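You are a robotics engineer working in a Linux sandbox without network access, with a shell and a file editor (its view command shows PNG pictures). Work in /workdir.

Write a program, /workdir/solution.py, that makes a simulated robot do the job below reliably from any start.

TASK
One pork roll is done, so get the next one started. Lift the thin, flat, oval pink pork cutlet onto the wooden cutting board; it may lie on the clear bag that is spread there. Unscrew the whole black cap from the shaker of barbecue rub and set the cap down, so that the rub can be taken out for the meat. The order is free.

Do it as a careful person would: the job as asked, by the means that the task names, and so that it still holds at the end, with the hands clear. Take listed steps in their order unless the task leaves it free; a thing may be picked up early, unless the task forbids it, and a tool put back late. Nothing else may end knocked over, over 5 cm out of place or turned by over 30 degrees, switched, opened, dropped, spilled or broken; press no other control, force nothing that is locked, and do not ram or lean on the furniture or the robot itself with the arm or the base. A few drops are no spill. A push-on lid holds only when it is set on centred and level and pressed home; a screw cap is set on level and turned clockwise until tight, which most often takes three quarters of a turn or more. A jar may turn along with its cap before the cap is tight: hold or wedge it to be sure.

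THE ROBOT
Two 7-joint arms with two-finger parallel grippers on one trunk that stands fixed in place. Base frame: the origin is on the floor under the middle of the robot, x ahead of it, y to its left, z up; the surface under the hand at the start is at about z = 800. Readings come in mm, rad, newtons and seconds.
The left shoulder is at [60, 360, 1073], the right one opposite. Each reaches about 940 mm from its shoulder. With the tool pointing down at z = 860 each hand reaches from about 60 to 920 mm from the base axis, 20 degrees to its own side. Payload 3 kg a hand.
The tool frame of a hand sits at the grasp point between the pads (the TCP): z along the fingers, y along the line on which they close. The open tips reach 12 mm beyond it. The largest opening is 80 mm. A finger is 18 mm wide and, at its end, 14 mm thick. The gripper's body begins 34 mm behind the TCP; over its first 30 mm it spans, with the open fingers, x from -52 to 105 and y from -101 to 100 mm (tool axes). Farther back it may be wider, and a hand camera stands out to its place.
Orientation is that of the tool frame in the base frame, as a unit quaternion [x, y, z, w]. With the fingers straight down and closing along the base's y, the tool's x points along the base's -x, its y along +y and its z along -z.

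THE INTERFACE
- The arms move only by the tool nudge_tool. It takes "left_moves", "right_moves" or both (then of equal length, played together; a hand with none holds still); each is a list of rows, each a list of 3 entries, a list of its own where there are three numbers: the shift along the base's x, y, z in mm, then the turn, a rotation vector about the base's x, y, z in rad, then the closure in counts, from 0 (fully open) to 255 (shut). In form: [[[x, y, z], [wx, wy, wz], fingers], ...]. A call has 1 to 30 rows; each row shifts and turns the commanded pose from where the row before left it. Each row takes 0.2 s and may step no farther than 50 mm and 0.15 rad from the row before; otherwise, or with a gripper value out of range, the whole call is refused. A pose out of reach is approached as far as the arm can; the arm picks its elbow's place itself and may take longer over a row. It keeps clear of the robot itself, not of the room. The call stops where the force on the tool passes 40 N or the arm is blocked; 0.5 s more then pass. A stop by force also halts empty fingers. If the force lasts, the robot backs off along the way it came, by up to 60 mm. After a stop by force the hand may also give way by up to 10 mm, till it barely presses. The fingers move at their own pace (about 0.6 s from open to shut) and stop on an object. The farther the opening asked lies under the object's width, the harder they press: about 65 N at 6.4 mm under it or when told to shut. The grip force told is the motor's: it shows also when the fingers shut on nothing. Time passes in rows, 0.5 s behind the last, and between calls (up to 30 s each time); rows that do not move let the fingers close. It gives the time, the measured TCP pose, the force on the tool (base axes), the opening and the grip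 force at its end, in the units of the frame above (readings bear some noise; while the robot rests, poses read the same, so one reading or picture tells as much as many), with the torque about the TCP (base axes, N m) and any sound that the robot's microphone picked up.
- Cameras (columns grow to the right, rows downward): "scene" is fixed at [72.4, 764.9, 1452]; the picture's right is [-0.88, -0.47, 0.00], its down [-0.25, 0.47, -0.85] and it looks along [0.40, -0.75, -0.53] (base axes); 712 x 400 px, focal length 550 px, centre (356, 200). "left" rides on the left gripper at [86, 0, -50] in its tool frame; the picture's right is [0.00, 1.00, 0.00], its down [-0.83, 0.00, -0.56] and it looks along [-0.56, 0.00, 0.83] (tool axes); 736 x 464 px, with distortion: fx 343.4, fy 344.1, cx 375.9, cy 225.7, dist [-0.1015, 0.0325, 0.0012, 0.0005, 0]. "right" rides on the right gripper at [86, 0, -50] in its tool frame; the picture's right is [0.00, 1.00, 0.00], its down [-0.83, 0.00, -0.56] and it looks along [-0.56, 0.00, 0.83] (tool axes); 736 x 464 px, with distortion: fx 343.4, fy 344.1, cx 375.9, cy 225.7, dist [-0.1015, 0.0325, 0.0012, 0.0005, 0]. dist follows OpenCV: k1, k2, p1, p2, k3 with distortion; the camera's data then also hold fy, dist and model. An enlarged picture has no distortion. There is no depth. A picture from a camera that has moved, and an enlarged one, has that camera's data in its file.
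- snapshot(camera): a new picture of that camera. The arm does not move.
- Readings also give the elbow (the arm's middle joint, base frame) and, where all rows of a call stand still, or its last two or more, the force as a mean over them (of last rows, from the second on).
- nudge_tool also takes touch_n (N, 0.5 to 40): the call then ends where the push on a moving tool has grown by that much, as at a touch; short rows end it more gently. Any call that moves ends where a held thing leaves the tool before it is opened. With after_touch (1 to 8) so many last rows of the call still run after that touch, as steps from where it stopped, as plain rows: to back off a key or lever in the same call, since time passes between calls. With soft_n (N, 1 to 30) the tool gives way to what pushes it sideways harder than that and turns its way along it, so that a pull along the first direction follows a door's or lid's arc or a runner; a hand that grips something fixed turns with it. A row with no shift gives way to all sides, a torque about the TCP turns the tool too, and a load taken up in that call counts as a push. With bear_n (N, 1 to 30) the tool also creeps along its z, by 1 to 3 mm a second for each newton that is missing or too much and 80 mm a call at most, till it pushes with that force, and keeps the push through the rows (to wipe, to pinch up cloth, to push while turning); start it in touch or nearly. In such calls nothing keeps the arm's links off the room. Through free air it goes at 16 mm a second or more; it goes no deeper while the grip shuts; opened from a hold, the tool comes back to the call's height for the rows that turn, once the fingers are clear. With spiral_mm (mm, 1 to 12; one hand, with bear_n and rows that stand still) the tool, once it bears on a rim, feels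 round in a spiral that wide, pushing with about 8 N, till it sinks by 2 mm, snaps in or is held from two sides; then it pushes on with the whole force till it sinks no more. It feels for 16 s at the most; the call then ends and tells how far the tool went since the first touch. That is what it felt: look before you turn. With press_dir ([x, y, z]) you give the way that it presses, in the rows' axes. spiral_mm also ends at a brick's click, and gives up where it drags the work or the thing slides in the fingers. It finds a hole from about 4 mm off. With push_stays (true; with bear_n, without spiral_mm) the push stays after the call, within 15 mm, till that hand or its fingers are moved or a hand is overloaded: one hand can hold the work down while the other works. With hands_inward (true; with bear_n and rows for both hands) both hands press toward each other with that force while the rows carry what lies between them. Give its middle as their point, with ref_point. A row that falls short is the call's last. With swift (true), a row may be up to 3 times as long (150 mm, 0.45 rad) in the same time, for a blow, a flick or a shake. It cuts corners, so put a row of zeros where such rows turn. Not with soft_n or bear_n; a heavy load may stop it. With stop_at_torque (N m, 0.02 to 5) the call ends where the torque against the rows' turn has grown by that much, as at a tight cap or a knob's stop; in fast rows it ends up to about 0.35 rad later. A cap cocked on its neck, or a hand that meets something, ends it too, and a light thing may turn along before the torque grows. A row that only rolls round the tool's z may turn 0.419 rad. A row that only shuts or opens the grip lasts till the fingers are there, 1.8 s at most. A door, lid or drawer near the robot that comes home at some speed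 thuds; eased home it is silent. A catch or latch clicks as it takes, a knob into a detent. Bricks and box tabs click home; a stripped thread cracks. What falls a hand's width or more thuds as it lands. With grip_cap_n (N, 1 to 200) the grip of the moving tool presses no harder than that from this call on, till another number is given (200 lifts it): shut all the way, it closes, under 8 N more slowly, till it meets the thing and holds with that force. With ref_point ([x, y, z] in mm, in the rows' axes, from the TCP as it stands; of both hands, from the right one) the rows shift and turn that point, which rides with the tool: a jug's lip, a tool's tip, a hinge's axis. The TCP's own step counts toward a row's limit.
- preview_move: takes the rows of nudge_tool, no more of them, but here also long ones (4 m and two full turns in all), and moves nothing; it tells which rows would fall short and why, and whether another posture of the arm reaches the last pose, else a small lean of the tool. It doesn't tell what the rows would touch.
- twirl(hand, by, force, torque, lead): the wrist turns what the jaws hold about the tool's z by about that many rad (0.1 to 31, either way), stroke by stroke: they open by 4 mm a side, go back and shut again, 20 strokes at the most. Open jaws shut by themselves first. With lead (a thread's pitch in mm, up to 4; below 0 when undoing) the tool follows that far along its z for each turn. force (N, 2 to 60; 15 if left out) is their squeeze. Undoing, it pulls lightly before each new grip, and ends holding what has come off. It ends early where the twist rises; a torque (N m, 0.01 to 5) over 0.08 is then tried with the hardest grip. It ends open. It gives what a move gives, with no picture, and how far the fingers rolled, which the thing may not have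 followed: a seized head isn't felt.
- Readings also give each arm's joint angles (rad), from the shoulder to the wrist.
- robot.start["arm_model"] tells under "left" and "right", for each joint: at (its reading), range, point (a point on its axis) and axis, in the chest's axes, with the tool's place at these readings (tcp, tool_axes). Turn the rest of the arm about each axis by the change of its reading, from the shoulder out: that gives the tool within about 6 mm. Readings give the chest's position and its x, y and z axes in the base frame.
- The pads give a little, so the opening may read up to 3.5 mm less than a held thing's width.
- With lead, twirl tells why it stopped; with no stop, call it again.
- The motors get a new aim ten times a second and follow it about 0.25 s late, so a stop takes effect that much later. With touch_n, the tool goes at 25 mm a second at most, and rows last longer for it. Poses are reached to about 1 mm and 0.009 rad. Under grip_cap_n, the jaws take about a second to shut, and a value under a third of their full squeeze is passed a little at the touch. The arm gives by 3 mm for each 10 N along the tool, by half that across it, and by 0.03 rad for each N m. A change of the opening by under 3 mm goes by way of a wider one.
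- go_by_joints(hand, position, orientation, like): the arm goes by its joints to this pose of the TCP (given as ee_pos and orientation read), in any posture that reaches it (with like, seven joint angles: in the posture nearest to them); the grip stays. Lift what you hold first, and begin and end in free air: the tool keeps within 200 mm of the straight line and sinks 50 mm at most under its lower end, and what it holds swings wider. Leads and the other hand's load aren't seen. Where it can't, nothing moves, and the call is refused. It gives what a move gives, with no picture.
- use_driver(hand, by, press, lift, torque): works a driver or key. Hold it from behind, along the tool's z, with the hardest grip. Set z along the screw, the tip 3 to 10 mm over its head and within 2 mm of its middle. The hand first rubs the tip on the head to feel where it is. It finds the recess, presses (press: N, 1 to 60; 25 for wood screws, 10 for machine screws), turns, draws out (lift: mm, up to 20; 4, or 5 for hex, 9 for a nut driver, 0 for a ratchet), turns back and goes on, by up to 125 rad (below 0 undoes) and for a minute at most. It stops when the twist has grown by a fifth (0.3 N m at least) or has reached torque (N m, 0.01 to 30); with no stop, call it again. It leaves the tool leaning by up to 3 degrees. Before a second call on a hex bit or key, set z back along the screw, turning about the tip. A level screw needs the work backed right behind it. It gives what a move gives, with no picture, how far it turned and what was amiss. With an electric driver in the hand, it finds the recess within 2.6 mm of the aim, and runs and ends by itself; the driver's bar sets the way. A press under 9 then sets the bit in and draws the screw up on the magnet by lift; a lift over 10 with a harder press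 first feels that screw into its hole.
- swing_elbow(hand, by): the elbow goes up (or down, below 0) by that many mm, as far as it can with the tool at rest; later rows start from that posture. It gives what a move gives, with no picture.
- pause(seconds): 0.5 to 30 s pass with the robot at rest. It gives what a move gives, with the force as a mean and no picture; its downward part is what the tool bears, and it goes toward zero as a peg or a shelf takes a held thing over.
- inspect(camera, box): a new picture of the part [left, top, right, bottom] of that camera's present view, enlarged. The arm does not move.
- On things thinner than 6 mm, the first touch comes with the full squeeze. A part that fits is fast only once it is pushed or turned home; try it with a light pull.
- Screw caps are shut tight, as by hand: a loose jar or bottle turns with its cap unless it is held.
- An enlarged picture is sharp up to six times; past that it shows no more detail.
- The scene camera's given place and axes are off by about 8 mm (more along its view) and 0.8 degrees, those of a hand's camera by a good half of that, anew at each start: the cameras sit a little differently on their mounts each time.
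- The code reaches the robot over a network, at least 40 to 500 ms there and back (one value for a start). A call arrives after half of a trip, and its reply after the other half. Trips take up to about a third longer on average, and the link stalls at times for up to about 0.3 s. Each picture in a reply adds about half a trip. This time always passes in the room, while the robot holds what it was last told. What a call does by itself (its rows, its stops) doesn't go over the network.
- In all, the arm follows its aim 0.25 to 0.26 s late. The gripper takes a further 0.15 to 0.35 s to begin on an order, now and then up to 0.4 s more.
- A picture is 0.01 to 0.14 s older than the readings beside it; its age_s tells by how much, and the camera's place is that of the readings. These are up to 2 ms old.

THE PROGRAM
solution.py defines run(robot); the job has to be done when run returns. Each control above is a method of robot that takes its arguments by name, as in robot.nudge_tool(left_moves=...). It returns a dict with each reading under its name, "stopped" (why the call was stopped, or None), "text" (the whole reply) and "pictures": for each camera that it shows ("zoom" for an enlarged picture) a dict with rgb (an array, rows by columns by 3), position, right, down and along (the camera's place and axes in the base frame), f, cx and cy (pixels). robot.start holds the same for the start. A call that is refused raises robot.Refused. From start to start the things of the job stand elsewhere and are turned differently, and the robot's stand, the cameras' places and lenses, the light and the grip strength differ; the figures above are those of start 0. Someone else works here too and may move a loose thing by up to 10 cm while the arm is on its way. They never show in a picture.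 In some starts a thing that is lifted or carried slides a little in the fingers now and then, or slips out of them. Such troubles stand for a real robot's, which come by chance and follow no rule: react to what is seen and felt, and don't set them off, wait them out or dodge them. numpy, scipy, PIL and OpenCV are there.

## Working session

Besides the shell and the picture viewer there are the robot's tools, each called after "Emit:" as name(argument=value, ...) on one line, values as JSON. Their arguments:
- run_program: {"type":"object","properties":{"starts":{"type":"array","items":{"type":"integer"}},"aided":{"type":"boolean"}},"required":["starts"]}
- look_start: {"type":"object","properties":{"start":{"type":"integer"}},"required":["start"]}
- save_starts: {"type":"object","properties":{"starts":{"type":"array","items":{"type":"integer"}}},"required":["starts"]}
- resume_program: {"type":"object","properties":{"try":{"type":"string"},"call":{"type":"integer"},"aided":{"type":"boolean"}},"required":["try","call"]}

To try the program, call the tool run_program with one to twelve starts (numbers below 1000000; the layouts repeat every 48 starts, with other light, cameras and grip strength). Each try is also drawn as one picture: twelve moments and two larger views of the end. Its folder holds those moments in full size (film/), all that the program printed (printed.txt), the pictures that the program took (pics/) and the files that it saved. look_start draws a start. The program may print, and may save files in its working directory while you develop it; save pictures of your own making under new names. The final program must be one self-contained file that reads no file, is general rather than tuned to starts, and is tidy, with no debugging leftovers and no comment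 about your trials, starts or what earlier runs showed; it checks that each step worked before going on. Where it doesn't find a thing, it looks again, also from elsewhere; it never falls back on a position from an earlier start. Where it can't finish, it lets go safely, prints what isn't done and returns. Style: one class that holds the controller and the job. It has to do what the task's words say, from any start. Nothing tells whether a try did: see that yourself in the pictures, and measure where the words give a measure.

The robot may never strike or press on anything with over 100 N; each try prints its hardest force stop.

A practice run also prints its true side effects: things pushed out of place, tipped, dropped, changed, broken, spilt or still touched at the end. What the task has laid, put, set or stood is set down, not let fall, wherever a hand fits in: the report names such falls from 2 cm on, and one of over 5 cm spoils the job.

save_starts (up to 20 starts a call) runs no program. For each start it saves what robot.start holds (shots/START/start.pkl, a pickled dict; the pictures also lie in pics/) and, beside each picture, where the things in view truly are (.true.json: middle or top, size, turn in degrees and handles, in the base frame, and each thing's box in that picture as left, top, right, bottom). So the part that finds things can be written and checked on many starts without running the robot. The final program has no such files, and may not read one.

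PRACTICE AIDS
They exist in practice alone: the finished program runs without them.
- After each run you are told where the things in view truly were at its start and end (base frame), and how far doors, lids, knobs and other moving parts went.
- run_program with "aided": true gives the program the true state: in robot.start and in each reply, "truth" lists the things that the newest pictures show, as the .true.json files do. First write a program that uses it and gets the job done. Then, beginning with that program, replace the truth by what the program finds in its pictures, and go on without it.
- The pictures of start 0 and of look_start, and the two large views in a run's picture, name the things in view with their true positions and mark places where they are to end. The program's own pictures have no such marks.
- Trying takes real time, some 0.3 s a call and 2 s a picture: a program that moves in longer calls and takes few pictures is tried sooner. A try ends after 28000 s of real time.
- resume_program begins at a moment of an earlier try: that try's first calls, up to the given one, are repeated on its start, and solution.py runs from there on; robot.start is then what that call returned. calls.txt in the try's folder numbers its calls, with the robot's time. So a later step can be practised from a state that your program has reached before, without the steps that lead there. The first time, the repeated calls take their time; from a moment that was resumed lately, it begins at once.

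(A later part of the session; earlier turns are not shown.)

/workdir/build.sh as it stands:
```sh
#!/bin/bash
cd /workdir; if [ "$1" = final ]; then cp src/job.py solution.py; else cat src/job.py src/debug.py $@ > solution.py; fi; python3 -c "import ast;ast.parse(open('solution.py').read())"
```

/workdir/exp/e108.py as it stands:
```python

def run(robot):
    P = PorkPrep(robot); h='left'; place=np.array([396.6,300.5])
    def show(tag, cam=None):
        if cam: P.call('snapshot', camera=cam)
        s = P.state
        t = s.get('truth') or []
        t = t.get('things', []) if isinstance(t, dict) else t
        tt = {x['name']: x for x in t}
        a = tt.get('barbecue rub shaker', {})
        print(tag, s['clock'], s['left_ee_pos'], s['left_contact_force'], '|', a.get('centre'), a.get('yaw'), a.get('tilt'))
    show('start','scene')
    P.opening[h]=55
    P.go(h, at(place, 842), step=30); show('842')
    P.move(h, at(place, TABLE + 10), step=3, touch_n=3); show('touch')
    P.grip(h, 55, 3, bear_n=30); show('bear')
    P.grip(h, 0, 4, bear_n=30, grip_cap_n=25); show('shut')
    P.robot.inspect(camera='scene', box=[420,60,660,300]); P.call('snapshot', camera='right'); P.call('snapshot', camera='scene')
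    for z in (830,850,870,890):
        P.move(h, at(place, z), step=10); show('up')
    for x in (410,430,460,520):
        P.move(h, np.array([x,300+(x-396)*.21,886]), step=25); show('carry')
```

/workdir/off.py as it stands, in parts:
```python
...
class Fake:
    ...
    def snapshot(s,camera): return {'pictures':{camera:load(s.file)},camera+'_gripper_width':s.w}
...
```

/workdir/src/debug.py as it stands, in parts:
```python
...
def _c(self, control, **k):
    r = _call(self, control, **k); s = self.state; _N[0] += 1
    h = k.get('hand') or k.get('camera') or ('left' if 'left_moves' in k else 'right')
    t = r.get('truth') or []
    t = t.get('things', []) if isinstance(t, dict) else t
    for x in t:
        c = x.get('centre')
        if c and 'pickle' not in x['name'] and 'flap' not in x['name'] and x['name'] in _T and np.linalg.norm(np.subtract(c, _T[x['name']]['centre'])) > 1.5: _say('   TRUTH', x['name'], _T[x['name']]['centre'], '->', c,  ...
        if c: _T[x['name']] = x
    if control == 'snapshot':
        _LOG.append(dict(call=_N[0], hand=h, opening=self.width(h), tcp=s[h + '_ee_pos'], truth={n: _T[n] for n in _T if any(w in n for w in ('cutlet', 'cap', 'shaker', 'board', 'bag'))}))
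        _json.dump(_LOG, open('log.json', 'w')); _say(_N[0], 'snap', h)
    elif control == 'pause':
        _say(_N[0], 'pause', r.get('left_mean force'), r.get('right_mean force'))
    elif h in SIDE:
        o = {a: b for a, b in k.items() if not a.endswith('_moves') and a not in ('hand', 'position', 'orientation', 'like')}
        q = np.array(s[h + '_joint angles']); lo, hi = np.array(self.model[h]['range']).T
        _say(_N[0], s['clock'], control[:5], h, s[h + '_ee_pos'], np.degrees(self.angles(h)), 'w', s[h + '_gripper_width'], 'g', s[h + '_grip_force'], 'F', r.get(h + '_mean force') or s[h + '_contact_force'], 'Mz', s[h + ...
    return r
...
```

Emit:
resume_program(try="020_start108", call=19, aided=true)

```text
start 108: the program crashed; ended at 31 s after 1 calls; force stops 0; side effects: none; picture: runs/021_start108/film.png
truly, at the start (base frame, mm): pounded pork cutlet middle [399.0, 304.0, 804.0]; cutting board top [840.0, 387.0, 820.0], turned -90.0 degrees; barbecue rub shaker middle [316.0, 224.0, 865.0], turned 8.0 degrees; sauce flip lid middle [659.0, 20.0, 991.0], turned to -0.0 degrees (shut 0.0, open 150.0); shaker flap middle [323.0, 223.0, 947.0], turned to 62.0 degrees (shut 0.0, open 130.0); black sifter cap middle [316.0, 224.0, 925.0], turned 8.0 degrees; barbecue sauce bottle middle [660.0, 20.0, 893.0], turned -90.0 degrees; button middle [505.0, 70.0, 817.0], slid to -0.0 (shut 0.0, open 2.0); probe thermometer middle [505.0, -15.0, 808.0], turned -90.0 degrees; slab of sliced bacon middle [604.0, 574.0, 826.0]; bacon wrapper middle [596.0, 598.0, 818.0]; pastry brush middle [575.0, -60.0, 806.0], turned -90.0 degrees; clear zip bag middle [717.0, 387.0, 820.0]; steel sauce bowl middle [690.0, -85.0, 826.0],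 turned -90.0 degrees
truly, at the end (base frame, mm): pounded pork cutlet middle [399.0, 304.0, 804.0]; cutting board top [840.0, 387.0, 820.0], turned -90.0 degrees; barbecue rub shaker middle [316.0, 224.0, 865.0], turned 8.0 degrees; black sifter cap middle [316.0, 224.0, 925.0], turned 8.0 degrees; button middle [505.0, 70.0, 817.0], slid to -0.0 (shut 0.0, open 2.0); probe thermometer middle [505.0, -15.0, 808.0], turned -90.0 degrees; clear zip bag middle [717.0, 387.0, 820.0]; slab of sliced bacon middle [604.0, 574.0, 826.0]; bacon wrapper middle [596.0, 598.0, 818.0]; barbecue sauce bottle middle [660.0, 20.0, 893.0], turned -90.0 degrees; sauce flip lid middle [659.0, 20.0, 991.0], turned to -0.0 degrees (shut 0.0, open 150.0); pastry brush middle [575.0, -60.0, 806.0], turned -90.0 degrees; smoker lid middle [599.0, -711.0, 872.0], turned to -0.0 degrees (shut 0.0, open 102.0)
truly, parts that move: sauce flip lid turns from 0 (shut) to 150 (open) degrees: -0 at the start, -0 to -0 on the way, -0 at the end; shaker flap turns from 0 (shut) to 130 (open) degrees: 62 at the start, 62 to 62 on the way, 62 at the end; button slides from 0 (shut) to 2 (open) mm: -0 at the start, -0 to -0 on the way, -0 at the end; smoker lid turns from 0 (shut) to 102 (open) degrees: -0 at the start, -0 to -0 on the way, -0 at the end
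Traceback (most recent call last):
  File "solution.py", line 773, in run
    show('start','scene')
    ~~~~^^^^^^^^^^^^^^^^^
  File "solution.py", line 766, in show
    if cam: P.call('snapshot', camera=cam)
            ~~~~~~^^^^^^^^^^^^^^^^^^^^^^^^
  File "solution.py", line 752, in _c
    _LOG.append(dict(call=_N[0], hand=h, opening=self.width(h), tcp=s[h + '_ee_pos'], truth={n: _T[n] for n in _T if any(w in n for w in ('cutlet', 'cap', 'shaker', 'board', 'bag'))}))
                                                 ~~~~~~~~~~^^^
  File "solution.py", line 287, in width
    return self.state[hand + "_gripper_width"]
           ~~~~~~~~~~^^^^^^^^^^^^^^^^^^^^^^^^^
KeyError: 'scene_gripper_width'
```

```bash
cd /workdir && sed -i "s/    if control == 'snapshot':/    if control == 'snapshot' and h in SIDE:/" src/debug.py && ./build.sh exp/e108.py
```

```text
(no output)
```

Emit:
resume_program(try="020_start108", call=19, aided=true)

```text
start 108: the program ran to its end; ended at 54 s after 16 calls; force stops 0; side effects: none; picture: runs/022_start108/film.png
truly, at the start (base frame, mm): pounded pork cutlet middle [399.0, 304.0, 804.0]; cutting board top [840.0, 387.0, 820.0], turned -90.0 degrees; barbecue rub shaker middle [316.0, 224.0, 865.0], turned 8.0 degrees; sauce flip lid middle [659.0, 20.0, 991.0], turned to -0.0 degrees (shut 0.0, open 150.0); shaker flap middle [323.0, 223.0, 947.0], turned to 62.0 degrees (shut 0.0, open 130.0); black sifter cap middle [316.0, 224.0, 925.0], turned 8.0 degrees; barbecue sauce bottle middle [660.0, 20.0, 893.0], turned -90.0 degrees; button middle [505.0, 70.0, 817.0], slid to -0.0 (shut 0.0, open 2.0); probe thermometer middle [505.0, -15.0, 808.0], turned -90.0 degrees; slab of sliced bacon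 middle [604.0, 574.0, 826.0]; bacon wrapper middle [596.0, 598.0, 818.0]; pastry brush middle [575.0, -60.0, 806.0], turned -90.0 degrees; clear zip bag middle [717.0, 387.0, 820.0]; steel sauce bowl middle [690.0, -85.0, 826.0], turned -90.0 degrees
truly, at the end (base frame, mm): pounded pork cutlet middle [402.0, 301.0, 804.0]; cutting board top [840.0, 387.0, 820.0], turned -90.0 degrees; barbecue rub shaker middle [316.0, 224.0, 865.0], turned 8.0 degrees; clear zip bag middle [717.0, 387.0, 820.0]; shaker flap middle [323.0, 223.0, 947.0], turned to 62.0 degrees (shut 0.0, open 130.0); black sifter cap middle [316.0, 224.0, 925.0], turned 8.0 degrees; button middle [505.0, 70.0, 817.0], slid to -0.0 (shut 0.0, open 2.0); slab of sliced bacon middle [604.0, 574.0, 826.0]; bacon wrapper middle [596.0, 598.0, 818.0]; probe thermometer middle [505.0, -15.0, 808.0], turned -90.0 degrees; bamboo cutting board middle [840.0, 387.0, 810.0], turned -92.0 degrees; barbecue sauce bottle middle [660.0, 20.0, 893.0], turned -90.0 degrees; sauce flip lid middle [659.0, 20.0, 991.0], turned to -0.0 degrees (shut 0.0, open 150.0); pastry brush middle [575.0, -60.0, 806.0], turned -90.0 degrees; smoker lid middle [599.0, -711.0, 872.0], turned to -0.0 degrees (shut 0.0, open 102.0); steel sauce bowl middle [690.0, -85.0, 826.0], turned -90.0 degrees
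truly, parts that move: sauce flip lid turns from 0 (shut) to 150 (open) degrees: -0 at the start, -0 to -0 on the way, -0 at the end; shaker flap turns from 0 (shut) to 130 (open) degrees: 62 at the start, 62 to 62 on the way, 62 at the end; button slides from 0 (shut) to 2 (open) mm: -0 at the start, -0 to -0 on the way, -0 at the end; smoker lid turns from 0 (shut) to 102 (open) degrees: -0 at the start, -0 to -0 on the way, -0 at the end
start 30.7 [394.8, 300.4, 935.8] [0.3, -0.2, 0.9] | [316.0, 224.0, 865.0] 8.0 0
842 32.9 [397.0, 300.0, 841.0] [-0.6, -0.2, -0.6] | [316.0, 224.0, 865.0] 8.0 0
touch 35.6 [397.4, 299.6, 820.1] [-0.2, -0.2, 1.3] | [316.0, 224.0, 865.0] 8.0 0
bear 36.9 [399.4, 299.4, 817.2] [-2.4, 0.3, 25.2] | [316.0, 224.0, 865.0] 8.0 0
shut 42.3 [400.5, 299.8, 816.1] [-1.7, 1.5, 29.9] | [316.0, 224.0, 865.0] 8.0 0
up 44.7 [394.6, 301.1, 819.9] [2.8, -0.3, 3.8] | [316.0, 224.0, 865.0] 8.0 0
up 46.1 [394.1, 301.1, 828.5] [-0.3, 0.0, 0.4] | [316.0, 224.0, 865.0] 8.0 0
up 47.8 [396.7, 301.0, 869.7] [-0.5, 0.2, 0.2] | [316.0, 224.0, 865.0] 8.0 0
up 49.3 [397.3, 300.1, 889.8] [-0.5, -0.2, -0.1] | [316.0, 224.0, 865.0] 8.0 0
carry 50.2 [409.7, 303.3, 886.5] [0.5, 0.3, 0.2] | [316.0, 224.0, 865.0] 8.0 0
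carry 51.2 [429.7, 306.3, 886.4] [-0.1, -0.2, -0.3] | [316.0, 224.0, 865.0] 8.0 0
carry 52.4 [460.1, 313.7, 885.6] [0.1, 0.1, 0.0] | [316.0, 224.0, 865.0] 8.0 0
carry 53.8 [520.8, 326.2, 885.7] [0.0, -0.2, -0.3] | [316.0, 224.0, 865.0] 8.0 0
```

```bash
cd /workdir && cut -c1-260 runs/022_start108/trace.txt | sed -n 4,16p; cat > exp/nop.py <<'EOF'

def run(robot):
    robot.snapshot(camera='scene')
EOF
./build.sh exp/nop.py; ls runs/022_start108/pics
```

```text
   TRUTH pounded pork cutlet [399.0, 304.0, 804.0] -> [402.0, 303.0, 806.0] None None 830.0
5 42.3 nudge left [400.5, 299.8, 816.1] [-138.7    0.7] w 0.0 g 43.9 F [-1.18, 0.94, 29.59] Mz -0.01 mg 0.15 {'bear_n': 30, 'grip_cap_n': 25}  
6 snap right
   TRUTH pounded pork cutlet [402.0, 303.0, 806.0] -> [402.0, 301.0, 804.0] None None 810.0
8 44.7 nudge left [394.6, 301.1, 819.9] [-138.6    0. ] w 0.0 g 29.4 F [2.8, -0.3, 3.8] Mz -0.01 mg 0.13   
9 46.1 nudge left [394.1, 301.1, 828.5] [-138.7   -0.1] w 0.0 g 29.6 F [-0.3, 0.0, 0.4] Mz -0.02 mg 0.13  stopped in row 3 (left hand): the held thing left the tool; the comman 
10 47.8 nudge left [396.7, 301.0, 869.7] [-138.7   -0. ] w 0.0 g 29.2 F [-0.5, 0.2, 0.2] Mz 0.03 mg 0.13   
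11 49.3 nudge left [397.3, 300.1, 889.8] [-138.7   -0.1] w 0.0 g 29.6 F [-0.5, -0.2, -0.1] Mz 0.0 mg 0.13   
12 50.2 nudge left [409.7, 303.3, 886.5] [-138.7   -0.1] w 0.0 g 29.2 F [0.5, 0.3, 0.2] Mz 0.01 mg 0.17   
13 51.2 nudge left [429.7, 306.3, 886.4] [-138.8   -0.2] w 0.0 g 29.7 F [-0.1, -0.2, -0.3] Mz -0.04 mg 0.23   
14 52.4 nudge left [460.1, 313.7, 885.6] [-138.8   -0.2] w 0.0 g 29.5 F [0.1, 0.1, 0.0] Mz 0.0 mg 0.32   
15 53.8 nudge left [520.8, 326.2, 885.7] [-138.8   -0.1] w 0.0 g 29.8 F [0.0, -0.2, -0.3] Mz -0.01 mg 0.51   
025_left.json
025_left.png
026_scene.json
026_scene.png
033_zoom.json
033_zoom.png
034_right.json
034_right.png
035_scene.json
035_scene.png
```

Emit:
resume_program(try="020_start108", call=33, aided=true)

```text
start 108: the program ran to its end; ended at 66 s after 1 calls; force stops 0; side effects: none; picture: runs/023_start108/film.png
truly, at the start (base frame, mm): pounded pork cutlet middle [399.0, 304.0, 804.0]; cutting board top [840.0, 387.0, 820.0], turned -90.0 degrees; barbecue rub shaker middle [316.0, 224.0, 865.0], turned 8.0 degrees; sauce flip lid middle [659.0, 20.0, 991.0], turned to -0.0 degrees (shut 0.0, open 150.0); shaker flap middle [323.0, 223.0, 947.0], turned to 62.0 degrees (shut 0.0, open 130.0); black sifter cap middle [316.0, 224.0, 925.0], turned 8.0 degrees; barbecue sauce bottle middle [660.0, 20.0, 893.0], turned -90.0 degrees; button middle [505.0, 70.0, 817.0], slid to -0.0 (shut 0.0, open 2.0); probe thermometer middle [505.0, -15.0, 808.0], turned -90.0 degrees; slab of sliced bacon middle [604.0, 574.0, 826.0]; bacon wrapper middle [596.0, 598.0, 818.0]; pastry brush middle [575.0, -60.0, 806.0], turned -90.0 degrees; clear zip bag middle [717.0, 387.0, 820.0]; steel sauce bowl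 middle [690.0, -85.0, 826.0], turned -90.0 degrees
truly, at the end (base frame, mm): pounded pork cutlet middle [674.0, 368.0, 824.0]; cutting board top [840.0, 387.0, 820.0], turned -90.0 degrees; barbecue rub shaker middle [316.0, 224.0, 865.0], turned 8.0 degrees; shaker flap middle [323.0, 223.0, 947.0], turned to 62.0 degrees (shut 0.0, open 130.0); black sifter cap middle [316.0, 224.0, 925.0], turned 8.0 degrees; sauce flip lid middle [659.0, 20.0, 991.0], turned to -0.0 degrees (shut 0.0, open 150.0)
truly, parts that move: sauce flip lid turns from 0 (shut) to 150 (open) degrees: -0 at the start, -0 to -0 on the way, -0 at the end; shaker flap turns from 0 (shut) to 130 (open) degrees: 62 at the start, 62 to 62 on the way, 62 at the end; button slides from 0 (shut) to 2 (open) mm: -0 at the start, -0 to -0 on the way, -0 at the end; smoker lid turns from 0 (shut) to 102 (open) degrees: -0 at the start, -0 to -0 on the way, -0 at the end
```

```bash
cd /workdir; ls; wc -l src/job.py; cat build.sh; sed -n 1,420p src/job.py
```

```text
build.sh
exp
lib.py
mk7.py
mkvar.py
off.py
pick.py
pics
pv.sh
runs
shots
solution.py
src
start0
summ.py
t1.py
t10.py
t11.py
t2.py
t3.py
t4.py
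t5.py
t6.py
t7.py
t8.py
t9.py
tools_dump.py
tools_lay.py
tools_mont.py
tools_rect.py
tools_set.py
tr.sh
v
712 src/job.py
#!/bin/bash
cd /workdir; if [ "$1" = final ]; then cp src/job.py solution.py; else cat src/job.py src/debug.py $@ > solution.py; fi; python3 -c "import ast;ast.parse(open('solution.py').read())"
"""Lay the pork cutlet on the cutting board; unscrew the rub shaker's cap and set it down.

Lengths are in mm, angles in rad, places in the base frame. A hand's attitude is a yaw about the
vertical and a pitch: 0 with the fingers straight down, a right angle with the fingers level and
the camera on top. Things are found in the pictures of the two hand cameras.
"""
import cv2
import numpy as np
from scipy.spatial.transform import Rotation

SIDE = {"left": 1, "right": -1}
OTHER = {"left": "right", "right": "left"}
OPEN = 80.0
NONE = [0.0, 0.0, 0.0]
REACH = (295.0, 795.0)                  # of a hand that points down, from its shoulder
ELBOW_OUT = np.array([0.4, 0.6, 0.2, 2.3, 1.6, 1.3, 0.3])       # left arm with a level hand
MIRROR = np.array([-1, 1, -1, 1, -1, 1, -1])

TABLE = 800.0
HOVER = 1050.0                          # the fingers pass over everything on the table
BOARD_SIZE = np.array([538.0, 386.0])
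BOARD_TOP = TABLE + 20
CUTLET_SIZE = np.array([100.0, 150.0])
CUTLET_WEIGHT = 0.9                     # N
CARRY = BOARD_TOP + 66                  # the cutlet's drooping rim clears the board
PINCH_OPENING = 55.0
CAP_RADIUS = 27.5
CAP_FOOT = TABLE + 113                  # the cap's lower rim, on the shaker
CAP_GRIP = 22.0                         # the TCP over that rim
HOLD = TABLE + 58                       # where the shaker's body is held
HOLD_PITCH = np.radians(83)
STROKE = 1.1                            # the most that a hand can turn over the holding hand
THREAD_RISE = 0.52                      # of the cap in one stroke
GIVE = np.array([0.25, 0.25, 0.45])     # of the two arms together, in mm for each N

CELL = 2.0                              # the table seen from above, cell by cell
MAP = np.float32(np.mgrid[100:1100:CELL, -700:900:CELL].transpose(1, 2, 0))

# Places of the left and of the right hand, and their pitch, from which the table is looked over.
STATIONS = [((400, 200, 1250), (400, -200, 1250), 0.38), ((400, 430, 1250), (400, 30, 1250), 0.38)]
FAR_STATIONS = [((600, 450, 1250), (580, 0, 1250), 0.25)]
SPARE_STATIONS = [((480, 80, 1200), (460, -340, 1200), 0.3), ((480, 600, 1200), (480, 150, 1200), 0.3)]


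def unit(angle):
    return np.stack([np.cos(angle), np.sin(angle)], -1)


def bearing(vector):
    return np.arctan2(vector[..., 1], vector[..., 0])


def length(vector):
    return np.linalg.norm(vector, axis=-1)


def at(place, height):
    return np.array([place[0], place[1], height], float)


def ramp(value, zero, one):
    return np.clip((value - zero) / (one - zero), 0.0, 1.0)


def attitude(yaw, pitch):
    return Rotation.from_euler("ZY", [yaw, pitch + np.pi])


def box_gap(points, centre, yaw, low, high):
    """Distance of points from a turned rectangle, below 0 inside it."""
    local = (points - centre) @ np.array([unit(yaw), unit(yaw + np.pi / 2)]).T
    beyond = np.maximum(np.array(low) - local, local - np.array(high))
    return length(np.maximum(beyond, 0)) + np.minimum(beyond.max(-1), 0)


def hand_gap(points, place, yaw):
    """Distance, seen from above, of points from a hand that points down at a place."""
    return np.minimum(box_gap(points, place, yaw, (-32, -102), (32, 102)),
                      box_gap(points, place, yaw, (-112, -45), (55, 60)))


def disc(width):
    return cv2.getStructuringElement(cv2.MORPH_ELLIPSE, (int(width / CELL) | 1,) * 2)


def room(free):
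    """Distance from each cell of the map to the nearest one that is not free."""
    return CELL * cv2.distanceTransform(np.uint8(free), cv2.DIST_L2, 5)


def read(cells, places):
    index = np.clip(np.round((places - MAP[0, 0]) / CELL).astype(int), 0, np.array(cells.shape) - 1)
    return cells[index[..., 0], index[..., 1]]


def sample(view, places, height):
    """The colours that a view shows at places of a given height, and which of them it sees."""
    shape = places.shape[:-1]
    points = np.concatenate([places, np.broadcast_to(height, shape)[..., None]], -1)
    rays = np.float32(points - view["position"]) @ np.float32([view["right"], view["down"], view["along"]]).T
    depth = np.maximum(rays[..., 2], 1)
    x, y = rays[..., 0] / depth, rays[..., 1] / depth
    k1, k2, p1, p2 = np.float32(view["dist"][:4])
    r2 = np.minimum(x * x + y * y, 4)
    gain = 1 + k1 * r2 + k2 * r2 * r2
    u = view["cx"] + view["f"] * (x * gain + 2 * p1 * x * y + p2 * (r2 + 2 * x * x))
    v = view["cy"] + view["fy"] * (y * gain + 2 * p2 * x * y + p1 * (r2 + 2 * y * y))
    rows, columns = view["colour"].shape[:2]
    half_gap = view["opening"] / 200
    fingers = (y > 0.24) & (abs(x) > half_gap - 0.12) & (abs(x) < half_gap + 1.3 * y)
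    seen = (depth > 1) & (u > 0) & (u < columns - 1) & (v > 0) & (v < rows - 1) & ~fingers
    colour = cv2.remap(view["colour"], np.float32(u).reshape(shape[0], -1), np.float32(v).reshape(shape[0], -1),
                       cv2.INTER_LINEAR, borderMode=cv2.BORDER_REPLICATE)
    return colour.reshape(*shape, 3), seen


def share(views, height, test):
    """For each cell of the map, the share of the views that see it in which its colour passes a test."""
    passed, count = 0.0, 1e-6
    for view in views:
        colour, seen = sample(view, MAP, height)
        passed, count = passed + test(cv2.GaussianBlur(colour, (0, 0), 0.8)) * seen, count + seen
    return np.float32(passed / count)


def pinkness(colour):
    """Near 0 for grey, white, wood and any mix of them."""
    return (0.47 * colour[..., 0] + 0.37 * colour[..., 2]) / colour[..., 1] - 0.87


def is_table(colour):
    light = colour.mean(-1)
    return (abs(light - 1.05) < 0.35) & (np.ptp(colour, axis=-1) < 0.085 * light)


def is_black(colour):
    """Black plastic, also where it has a bluish sheen."""
    red, green, blue = np.moveaxis(colour, -1, 0)
    return (np.ptp(colour, axis=-1) < 0.22) & ((green < 0.62) | (green < 0.9) & (blue > 1.08 * green))


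def is_wood(colour):
    red, green, blue = np.moveaxis(colour, -1, 0)
    return (red > 1.55 * blue) & (green > 0.6 * red) & (green > 0.6)


def is_wood_or_bag(colour):
    red, green, blue = np.moveaxis(colour, -1, 0)
    glare = colour.min(-1) > 1.5
    return glare | (abs(pinkness(colour) - 0.012) < 0.045) & (red > 0.97 * blue) & (red > 0.95) & (green > 0.55 * red)


def things_on(bare, shaker):
    """Points of the things around the shaker, and of what was not seen."""
    taken = cv2.morphologyEx(np.uint8(~bare), cv2.MORPH_OPEN, disc(10)) > 0
    taken &= (length(MAP - shaker) > 50) & (MAP[..., 0] > shaker[0] - 20)
    return MAP[::3, ::3][taken[::3, ::3]]


def find_cutlet(views, board):
    """The pale pink patch that is most like the cutlet: its middle, long axis and outline."""
    best = None
    for view in views:
        height = np.where(board["inside"] > 0, BOARD_TOP, TABLE) + 8
        colour, seen = sample(view, MAP, height)
        colour = cv2.GaussianBlur(colour, (0, 0), 0.8)
        pink = pinkness(colour)
        for level in (0.025, 0.045, 0.06, 0.075):
            mask = cv2.morphologyEx(np.uint8(seen & (pink > level) & (colour[..., 1] > 0.85)), cv2.MORPH_CLOSE, disc(8))
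            mask = cv2.morphologyEx(mask, cv2.MORPH_OPEN, disc(6))
            for contour in cv2.findContours(mask, cv2.RETR_EXTERNAL, cv2.CHAIN_APPROX_SIMPLE)[0]:
                area = cv2.contourArea(contour)
                if not 3500 < area * CELL ** 2 < 16000:
                    continue
                patch = cv2.drawContours(np.zeros_like(mask), [contour], 0, 1, -1)
                whole = seen[cv2.dilate(patch, disc(10)) > patch].mean()
                patch = patch > 0
                spread, axes = np.linalg.eigh(np.cov(MAP[patch].T))
                score = (np.exp(-np.sum(np.log(4 * np.sqrt(spread) / CUTLET_SIZE) ** 2) / 0.5)
                         * ramp(area / cv2.contourArea(cv2.convexHull(contour)), 0.65, 0.95) * ramp(whole, 0.75, 1.0)
                         * ramp(np.percentile(pink[patch], 85), 0.19, 0.15) * ramp(np.percentile(pink[patch], 85), 0.055, 0.07))
                if score > (best["score"] if best else 0.3):
                    best = dict(score=score, place=MAP[patch].mean(0).astype(float), axis=bearing(axes[:, 1]), patch=patch)
    return best


def find_board(views):
    """The board's rectangle, fitted to the edges of the wood, and the free room on it."""
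    wood = share(views, BOARD_TOP, is_wood)[::2, ::2]
    cells = 2 * CELL * np.mgrid[-90:91, -90:91].transpose(1, 2, 0)
    best = (0.0, None, None)
    for yaw in np.radians(np.arange(-90, 90, 2)):
        gap = box_gap(cells, 0, yaw, -BOARD_SIZE / 2, BOARD_SIZE / 2)
        edges = -np.sign(gap) * (abs(gap) < 16)
        pattern = edges / (edges > 0).sum() + 0.5 * (gap < 0) / (gap < 0).sum()
        fit = cv2.filter2D(wood, -1, np.float32(pattern), borderType=cv2.BORDER_CONSTANT)
        if fit.max() > best[0]:
            best = (fit.max(), MAP[::2, ::2].reshape(-1, 2)[fit.argmax()], yaw)
    score, middle, yaw = best
    if score < 0.2:
        return None
    inside = -box_gap(MAP, middle, yaw, -BOARD_SIZE / 2, BOARD_SIZE / 2)
    taken = cv2.morphologyEx(np.uint8(share(views, BOARD_TOP, is_wood_or_bag) < 0.5), cv2.MORPH_OPEN, disc(10))
    return dict(score=score, middle=middle, yaw=yaw, inside=inside, room=np.minimum(room(taken == 0), inside))


def find_shaker(views):
    """The place where the views show a black wall over a tan shoulder and a foot of orange rub."""
    places = MAP[20:320:2, 50:-50:2]
    front = np.linspace(-1.05, 1.05, 7)
    sharp, tolerant = 0.0, 0.0
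    for view in views:
        facing = bearing(np.float32(view["position"][:2]) - places)[..., None]

        def ring(radius, angles, height):
            return sample(view, places[..., None, :] + radius * unit(facing + np.float32(angles)), height)

        wall, wall_seen = ring(CAP_RADIUS, front, CAP_FOOT + 11)
        top, _ = ring(CAP_RADIUS - 8, front + np.pi, CAP_FOOT + 23)
        shoulder, _ = ring(CAP_RADIUS, front, CAP_FOOT - 10)
        foot, foot_seen = ring(CAP_RADIUS - 2, front, TABLE + 10)
        beside, _ = ring(CAP_RADIUS + 10, [-1.5, -0.8, 0.0, 0.8, 1.5], TABLE)
        score = ((ramp(wall.mean(-1), 0.65, 0.4) * wall_seen).mean(-1) * ramp(top[..., 0], 1.1, 0.8).mean(-1)
                 * (ramp(shoulder[..., 0], 0.6, 0.9) * ramp(shoulder[..., 0] / shoulder[..., 2], 1.0, 1.15)).mean(-1)
                 * (ramp(foot[..., 0] / foot[..., 2], 1.2, 1.5) * ramp(foot[..., 0], 0.6, 0.9) * foot_seen).mean(-1)
                 * ramp(beside[..., 0] / beside[..., 2], 1.5, 1.2).mean(-1) ** 2)
        sharp = sharp + cv2.GaussianBlur(np.float32(score), (0, 0), 1.5)
        tolerant = tolerant + cv2.dilate(np.float32(score), disc(14))
    index = (tolerant + sharp).argmax()
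    return places.reshape(-1, 2)[index].astype(float) if tolerant.flat[index] > 0.35 else None


def fit_cap(view, place):
    """The middle of the cap on a shaker near a place, from the near half of its lower rim; None if it is not there."""
    normals = unit(bearing(view["position"][:2] - place) + np.linspace(-1.48, 1.48, 35))
    for reach, step, gap in ((30, 1.5, 2.0), (2.5, 0.25, 0.8)):
        places = place + np.mgrid[-reach:reach + step:step, -reach:reach + step:step].reshape(2, -1).T
        (inner, seen), (outer, _), (beyond, _) = (sample(view, places[:, None] + (CAP_RADIUS + offset) * normals, CAP_FOOT)
                                                  for offset in (-gap, gap, 2 * gap))
        inner, outer = inner.mean(-1), outer.mean(-1)
        edge = ramp(outer / inner, 1.1, 1.8) * ramp(inner, 0.8, 0.5) * seen
        # The cap's upper rim is an edge too, but has the black wall beyond it.
        index = (edge * (1 + 2 * ramp(beyond.max(-1), 0.4, 0.7)) + np.clip(outer - inner, 0, 0.6)).mean(-1).argmax()
        place = places[index]
    return place if edge[index].mean() > 0.52 else None


def is_open(view, shaker):
    """Whether the shaker shows its tan mouth instead of the black cap."""
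    colour, _ = sample(view, MAP[length(MAP - shaker) < 18][None], CAP_FOOT + 20)
    return np.median(colour[..., 0] / colour[..., 2]) > 1.14


def find_loose_cap(views, near, within):
    """The middle of a dark patch of the cap's size that lies by itself, within some distance of a place."""
    dark = share(views, TABLE + 14, is_black)
    distance = CELL * length(np.mgrid[-28:29, -28:29].T)
    inner, outer = distance < CAP_RADIUS, (distance > 42) & (distance < 55)
    fit = cv2.filter2D(dark, -1, np.float32(inner / inner.sum() - outer / outer.sum()))
    fit = cv2.GaussianBlur(fit, (0, 0), 1.5) * (length(MAP - near) < within)
    return MAP.reshape(-1, 2)[fit.argmax()].astype(float) if fit.max() > 0.5 else None


class PorkPrep:
    """Drives the two arms through the job. A step that cannot be finished raises RuntimeError."""

    def __init__(self, robot):
        self.robot = robot
        self.state = dict(robot.start)
        self.model = robot.start["arm_model"]
        self.opening = {hand: OPEN for hand in SIDE}
        self.upright = {hand: robot.start[hand + "_joint angles"] for hand in SIDE}
        self.cast = {}
        self.meat_places = []

    # Readings and moves

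    def call(self, control, **arguments):
        reply = getattr(self.robot, control)(**arguments)
        self.state.update(reply)
        return reply

    def position(self, hand):
        return np.array(self.state[hand + "_ee_pos"], float)

    def width(self, hand):
        return self.state[hand + "_gripper_width"]

    def shoulder(self, hand):
        return np.add(self.model[hand]["point"][0], self.state["chest position"])[:2]

    def reach(self, hand, place):
        """How far a place is inside the ring that the hand reaches when it points down."""
        distance = length(place - self.shoulder(hand))
        return np.minimum(distance - REACH[0], REACH[1] - distance)

    def twist(self, hand, place, yaw):
        """How far the wrist is from the middle of its range at this yaw."""
        middle = bearing(np.asarray(place)[:2] - self.shoulder(hand)) - SIDE[hand] * np.pi / 4
        return (yaw - middle + np.pi) % (2 * np.pi) - np.pi

    def angles(self, hand):
        """The hand's yaw and pitch."""
        _, closing, fingers = Rotation.from_quat(self.state[hand + "_orientation"]).as_matrix().T
        yaw = bearing(closing) - np.pi / 2
        return yaw, np.arctan2(-fingers[:2] @ unit(yaw), -fingers[2])

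    def row(self, hand, shift=NONE, turn=NONE):
        return [[float(v) for v in shift], [float(v) for v in turn], round(255 * (1 - self.opening[hand] / OPEN))]

    def play(self, hand, rows, **options):
        """Runs rows; gives the reason if they were stopped."""
        for first in range(0, len(rows), 30):
            stopped = self.call("nudge_tool", **{hand + "_moves": rows[first:first + 30]}, **options)["stopped"]
            if stopped:
                return stopped
        return None

    def grip(self, hand, opening, rows=1, **options):
        self.opening[hand] = opening
        return self.play(hand, [self.row(hand)] * rows, **options)

    def move(self, hand, goal, yaw=None, pitch=0.0, step=45.0, **options):
        """Goes straight to a goal, turning to an attitude if one is given; gives the reason if stopped."""
        start = self.position(hand)
        first = last = np.array(self.angles(hand))
        if yaw is not None:
            swing = bearing(goal[:2] - self.shoulder(hand)) - bearing(start[:2] - self.shoulder(hand))
            last = np.array([first[0] + swing + self.twist(hand, goal, yaw) - self.twist(hand, start, first[0]), pitch])
        count = int(max(length(goal - start) / step, length(last - first) / 0.13)) + 1
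        poses = [attitude(*angles) for angles in np.linspace(first, last, count + 1)]
        if yaw is not None:
            poses[0] = Rotation.from_quat(self.state[hand + "_orientation"])
        turns = [(after * before.inv()).as_rotvec() for before, after in zip(poses, poses[1:])]
        return self.play(hand, [self.row(hand, (goal - start) / count, turn) for turn in turns], **options)

    def go(self, hand, goal, yaw=None, pitch=0.0, **options):
        """A move through free air, which has to arrive."""
        goal = np.array(goal, float)
        stopped = self.move(hand, goal, yaw, pitch, **options)
        if not stopped and length(self.position(hand) - goal) > 4:
            stopped = self.move(hand, goal, yaw, pitch, **options)
        if stopped or length(self.position(hand) - goal) > 10:
            raise RuntimeError(f"the {hand} hand did not get to {goal.round()} ({stopped or 'out of reach'})")

    def rise(self, hand, height=HOVER):
        if self.position(hand)[2] < height - 5:
            self.go(hand, at(self.position(hand), height))

    def swing(self, hand, goal, yaw, pitch, joints):
        """Changes the arm's posture, high over the table."""
        self.call("go_by_joints", hand=hand, position=[float(v) for v in goal],
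                  orientation=attitude(yaw, pitch).as_quat().tolist(), like=[float(v) for v in joints])

    def park(self, hand):
        """Takes the hand up and out to its own side, pointing down."""
        self.rise(hand)
        goal = (400, 520 * SIDE[hand], 1220)
        if self.angles(hand)[1] > 1:
            self.swing(hand, goal, 0.0, 0.0, self.upright[hand])
        else:
            self.go(hand, goal, 0.0)

    def force(self, hand):
        """The mean force on the hand when it last stood still."""
        return np.array(self.state[hand + "_mean force"], float)

    # The arm's model

    def chain(self, hand, joints):
        """The TCP, the tool's axes, and each joint's place and axis at given joint angles."""
        model = self.model[hand]
        turns = Rotation.from_rotvec(np.array(model["axis"]) * (joints - model["at"])[:, None]).as_matrix()
        rotation, shift, points, axes = np.eye(3), np.array(self.state["chest position"]), [], []
        for turn, point, axis in zip(turns, np.array(model["point"]), np.array(model["axis"])):
            points.append(rotation @ point + shift)
            axes.append(rotation @ axis)
            shift = shift + rotation @ (point - turn @ point)
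            rotation = rotation @ turn
        return rotation @ model["tcp"] + shift, rotation @ np.array(model["tool_axes"]).T, np.array(points), np.array(axes)

    def posture(self, hand, goal, yaw, pitch, joints):
        """Joint angles near the given ones for a pose, and their margin to the limits (0 if there are none)."""
        low, high = np.array(self.model[hand]["range"]).T
        wanted = attitude(yaw, pitch).as_matrix()
        for _ in range(60):
            tcp, rotation, points, axes = self.chain(hand, joints)
            error = np.r_[(goal - tcp) / 300, Rotation.from_matrix(wanted @ rotation.T).as_rotvec()]
            if length(error) < 2e-3:
                return joints, np.minimum(joints - low, high - joints).min()
            jacobian = np.vstack([np.cross(axes, tcp - points).T / 300, axes.T])
            change = jacobian.T @ np.linalg.solve(jacobian @ jacobian.T + 1e-3 * np.eye(6), error)
            joints = np.clip(joints + change * min(1, 0.5 / abs(change).max()), low, high)
        return joints, 0.0

    # Looking

    def look(self, hand):
        """A picture from a hand's camera, its colours scaled so that the table reads 1, 1, 1."""
        view = dict(self.call("snapshot", camera=hand)["pictures"][hand], opening=self.width(hand))
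        view["position"] = np.array(view["position"], float)
        view["colour"] = cv2.GaussianBlur(np.float32(view["rgb"]) + 2, (0, 0), 0.7)
        colour, seen = sample(view, MAP[70:260:3, ::3], TABLE)
        light = colour[seen].mean(-1)
        tint = colour[seen] / light[:, None]
        grey = (light > 50) & (light < 205)
        if hand not in self.cast:
            self.cast[hand] = np.median(tint[grey & (np.ptp(tint, axis=1) < 0.25)], 0)
        grey &= abs(tint - self.cast[hand]).max(1) < 0.035
        view["colour"] /= np.float32(self.cast[hand] * (np.median(light[grey]) if grey.sum() > 50 else 120))
        return view

    def survey(self, stations):
        """Pictures of the table from both hands at each of the stations."""
        views = []
        for hand in SIDE:
            self.rise(hand)
        for left, right, pitch in stations:
            goals = {"left": left, "right": right}
            for hand in sorted(SIDE, key=lambda h: SIDE[h] * (self.position(h)[1] - goals[h][1])):
```

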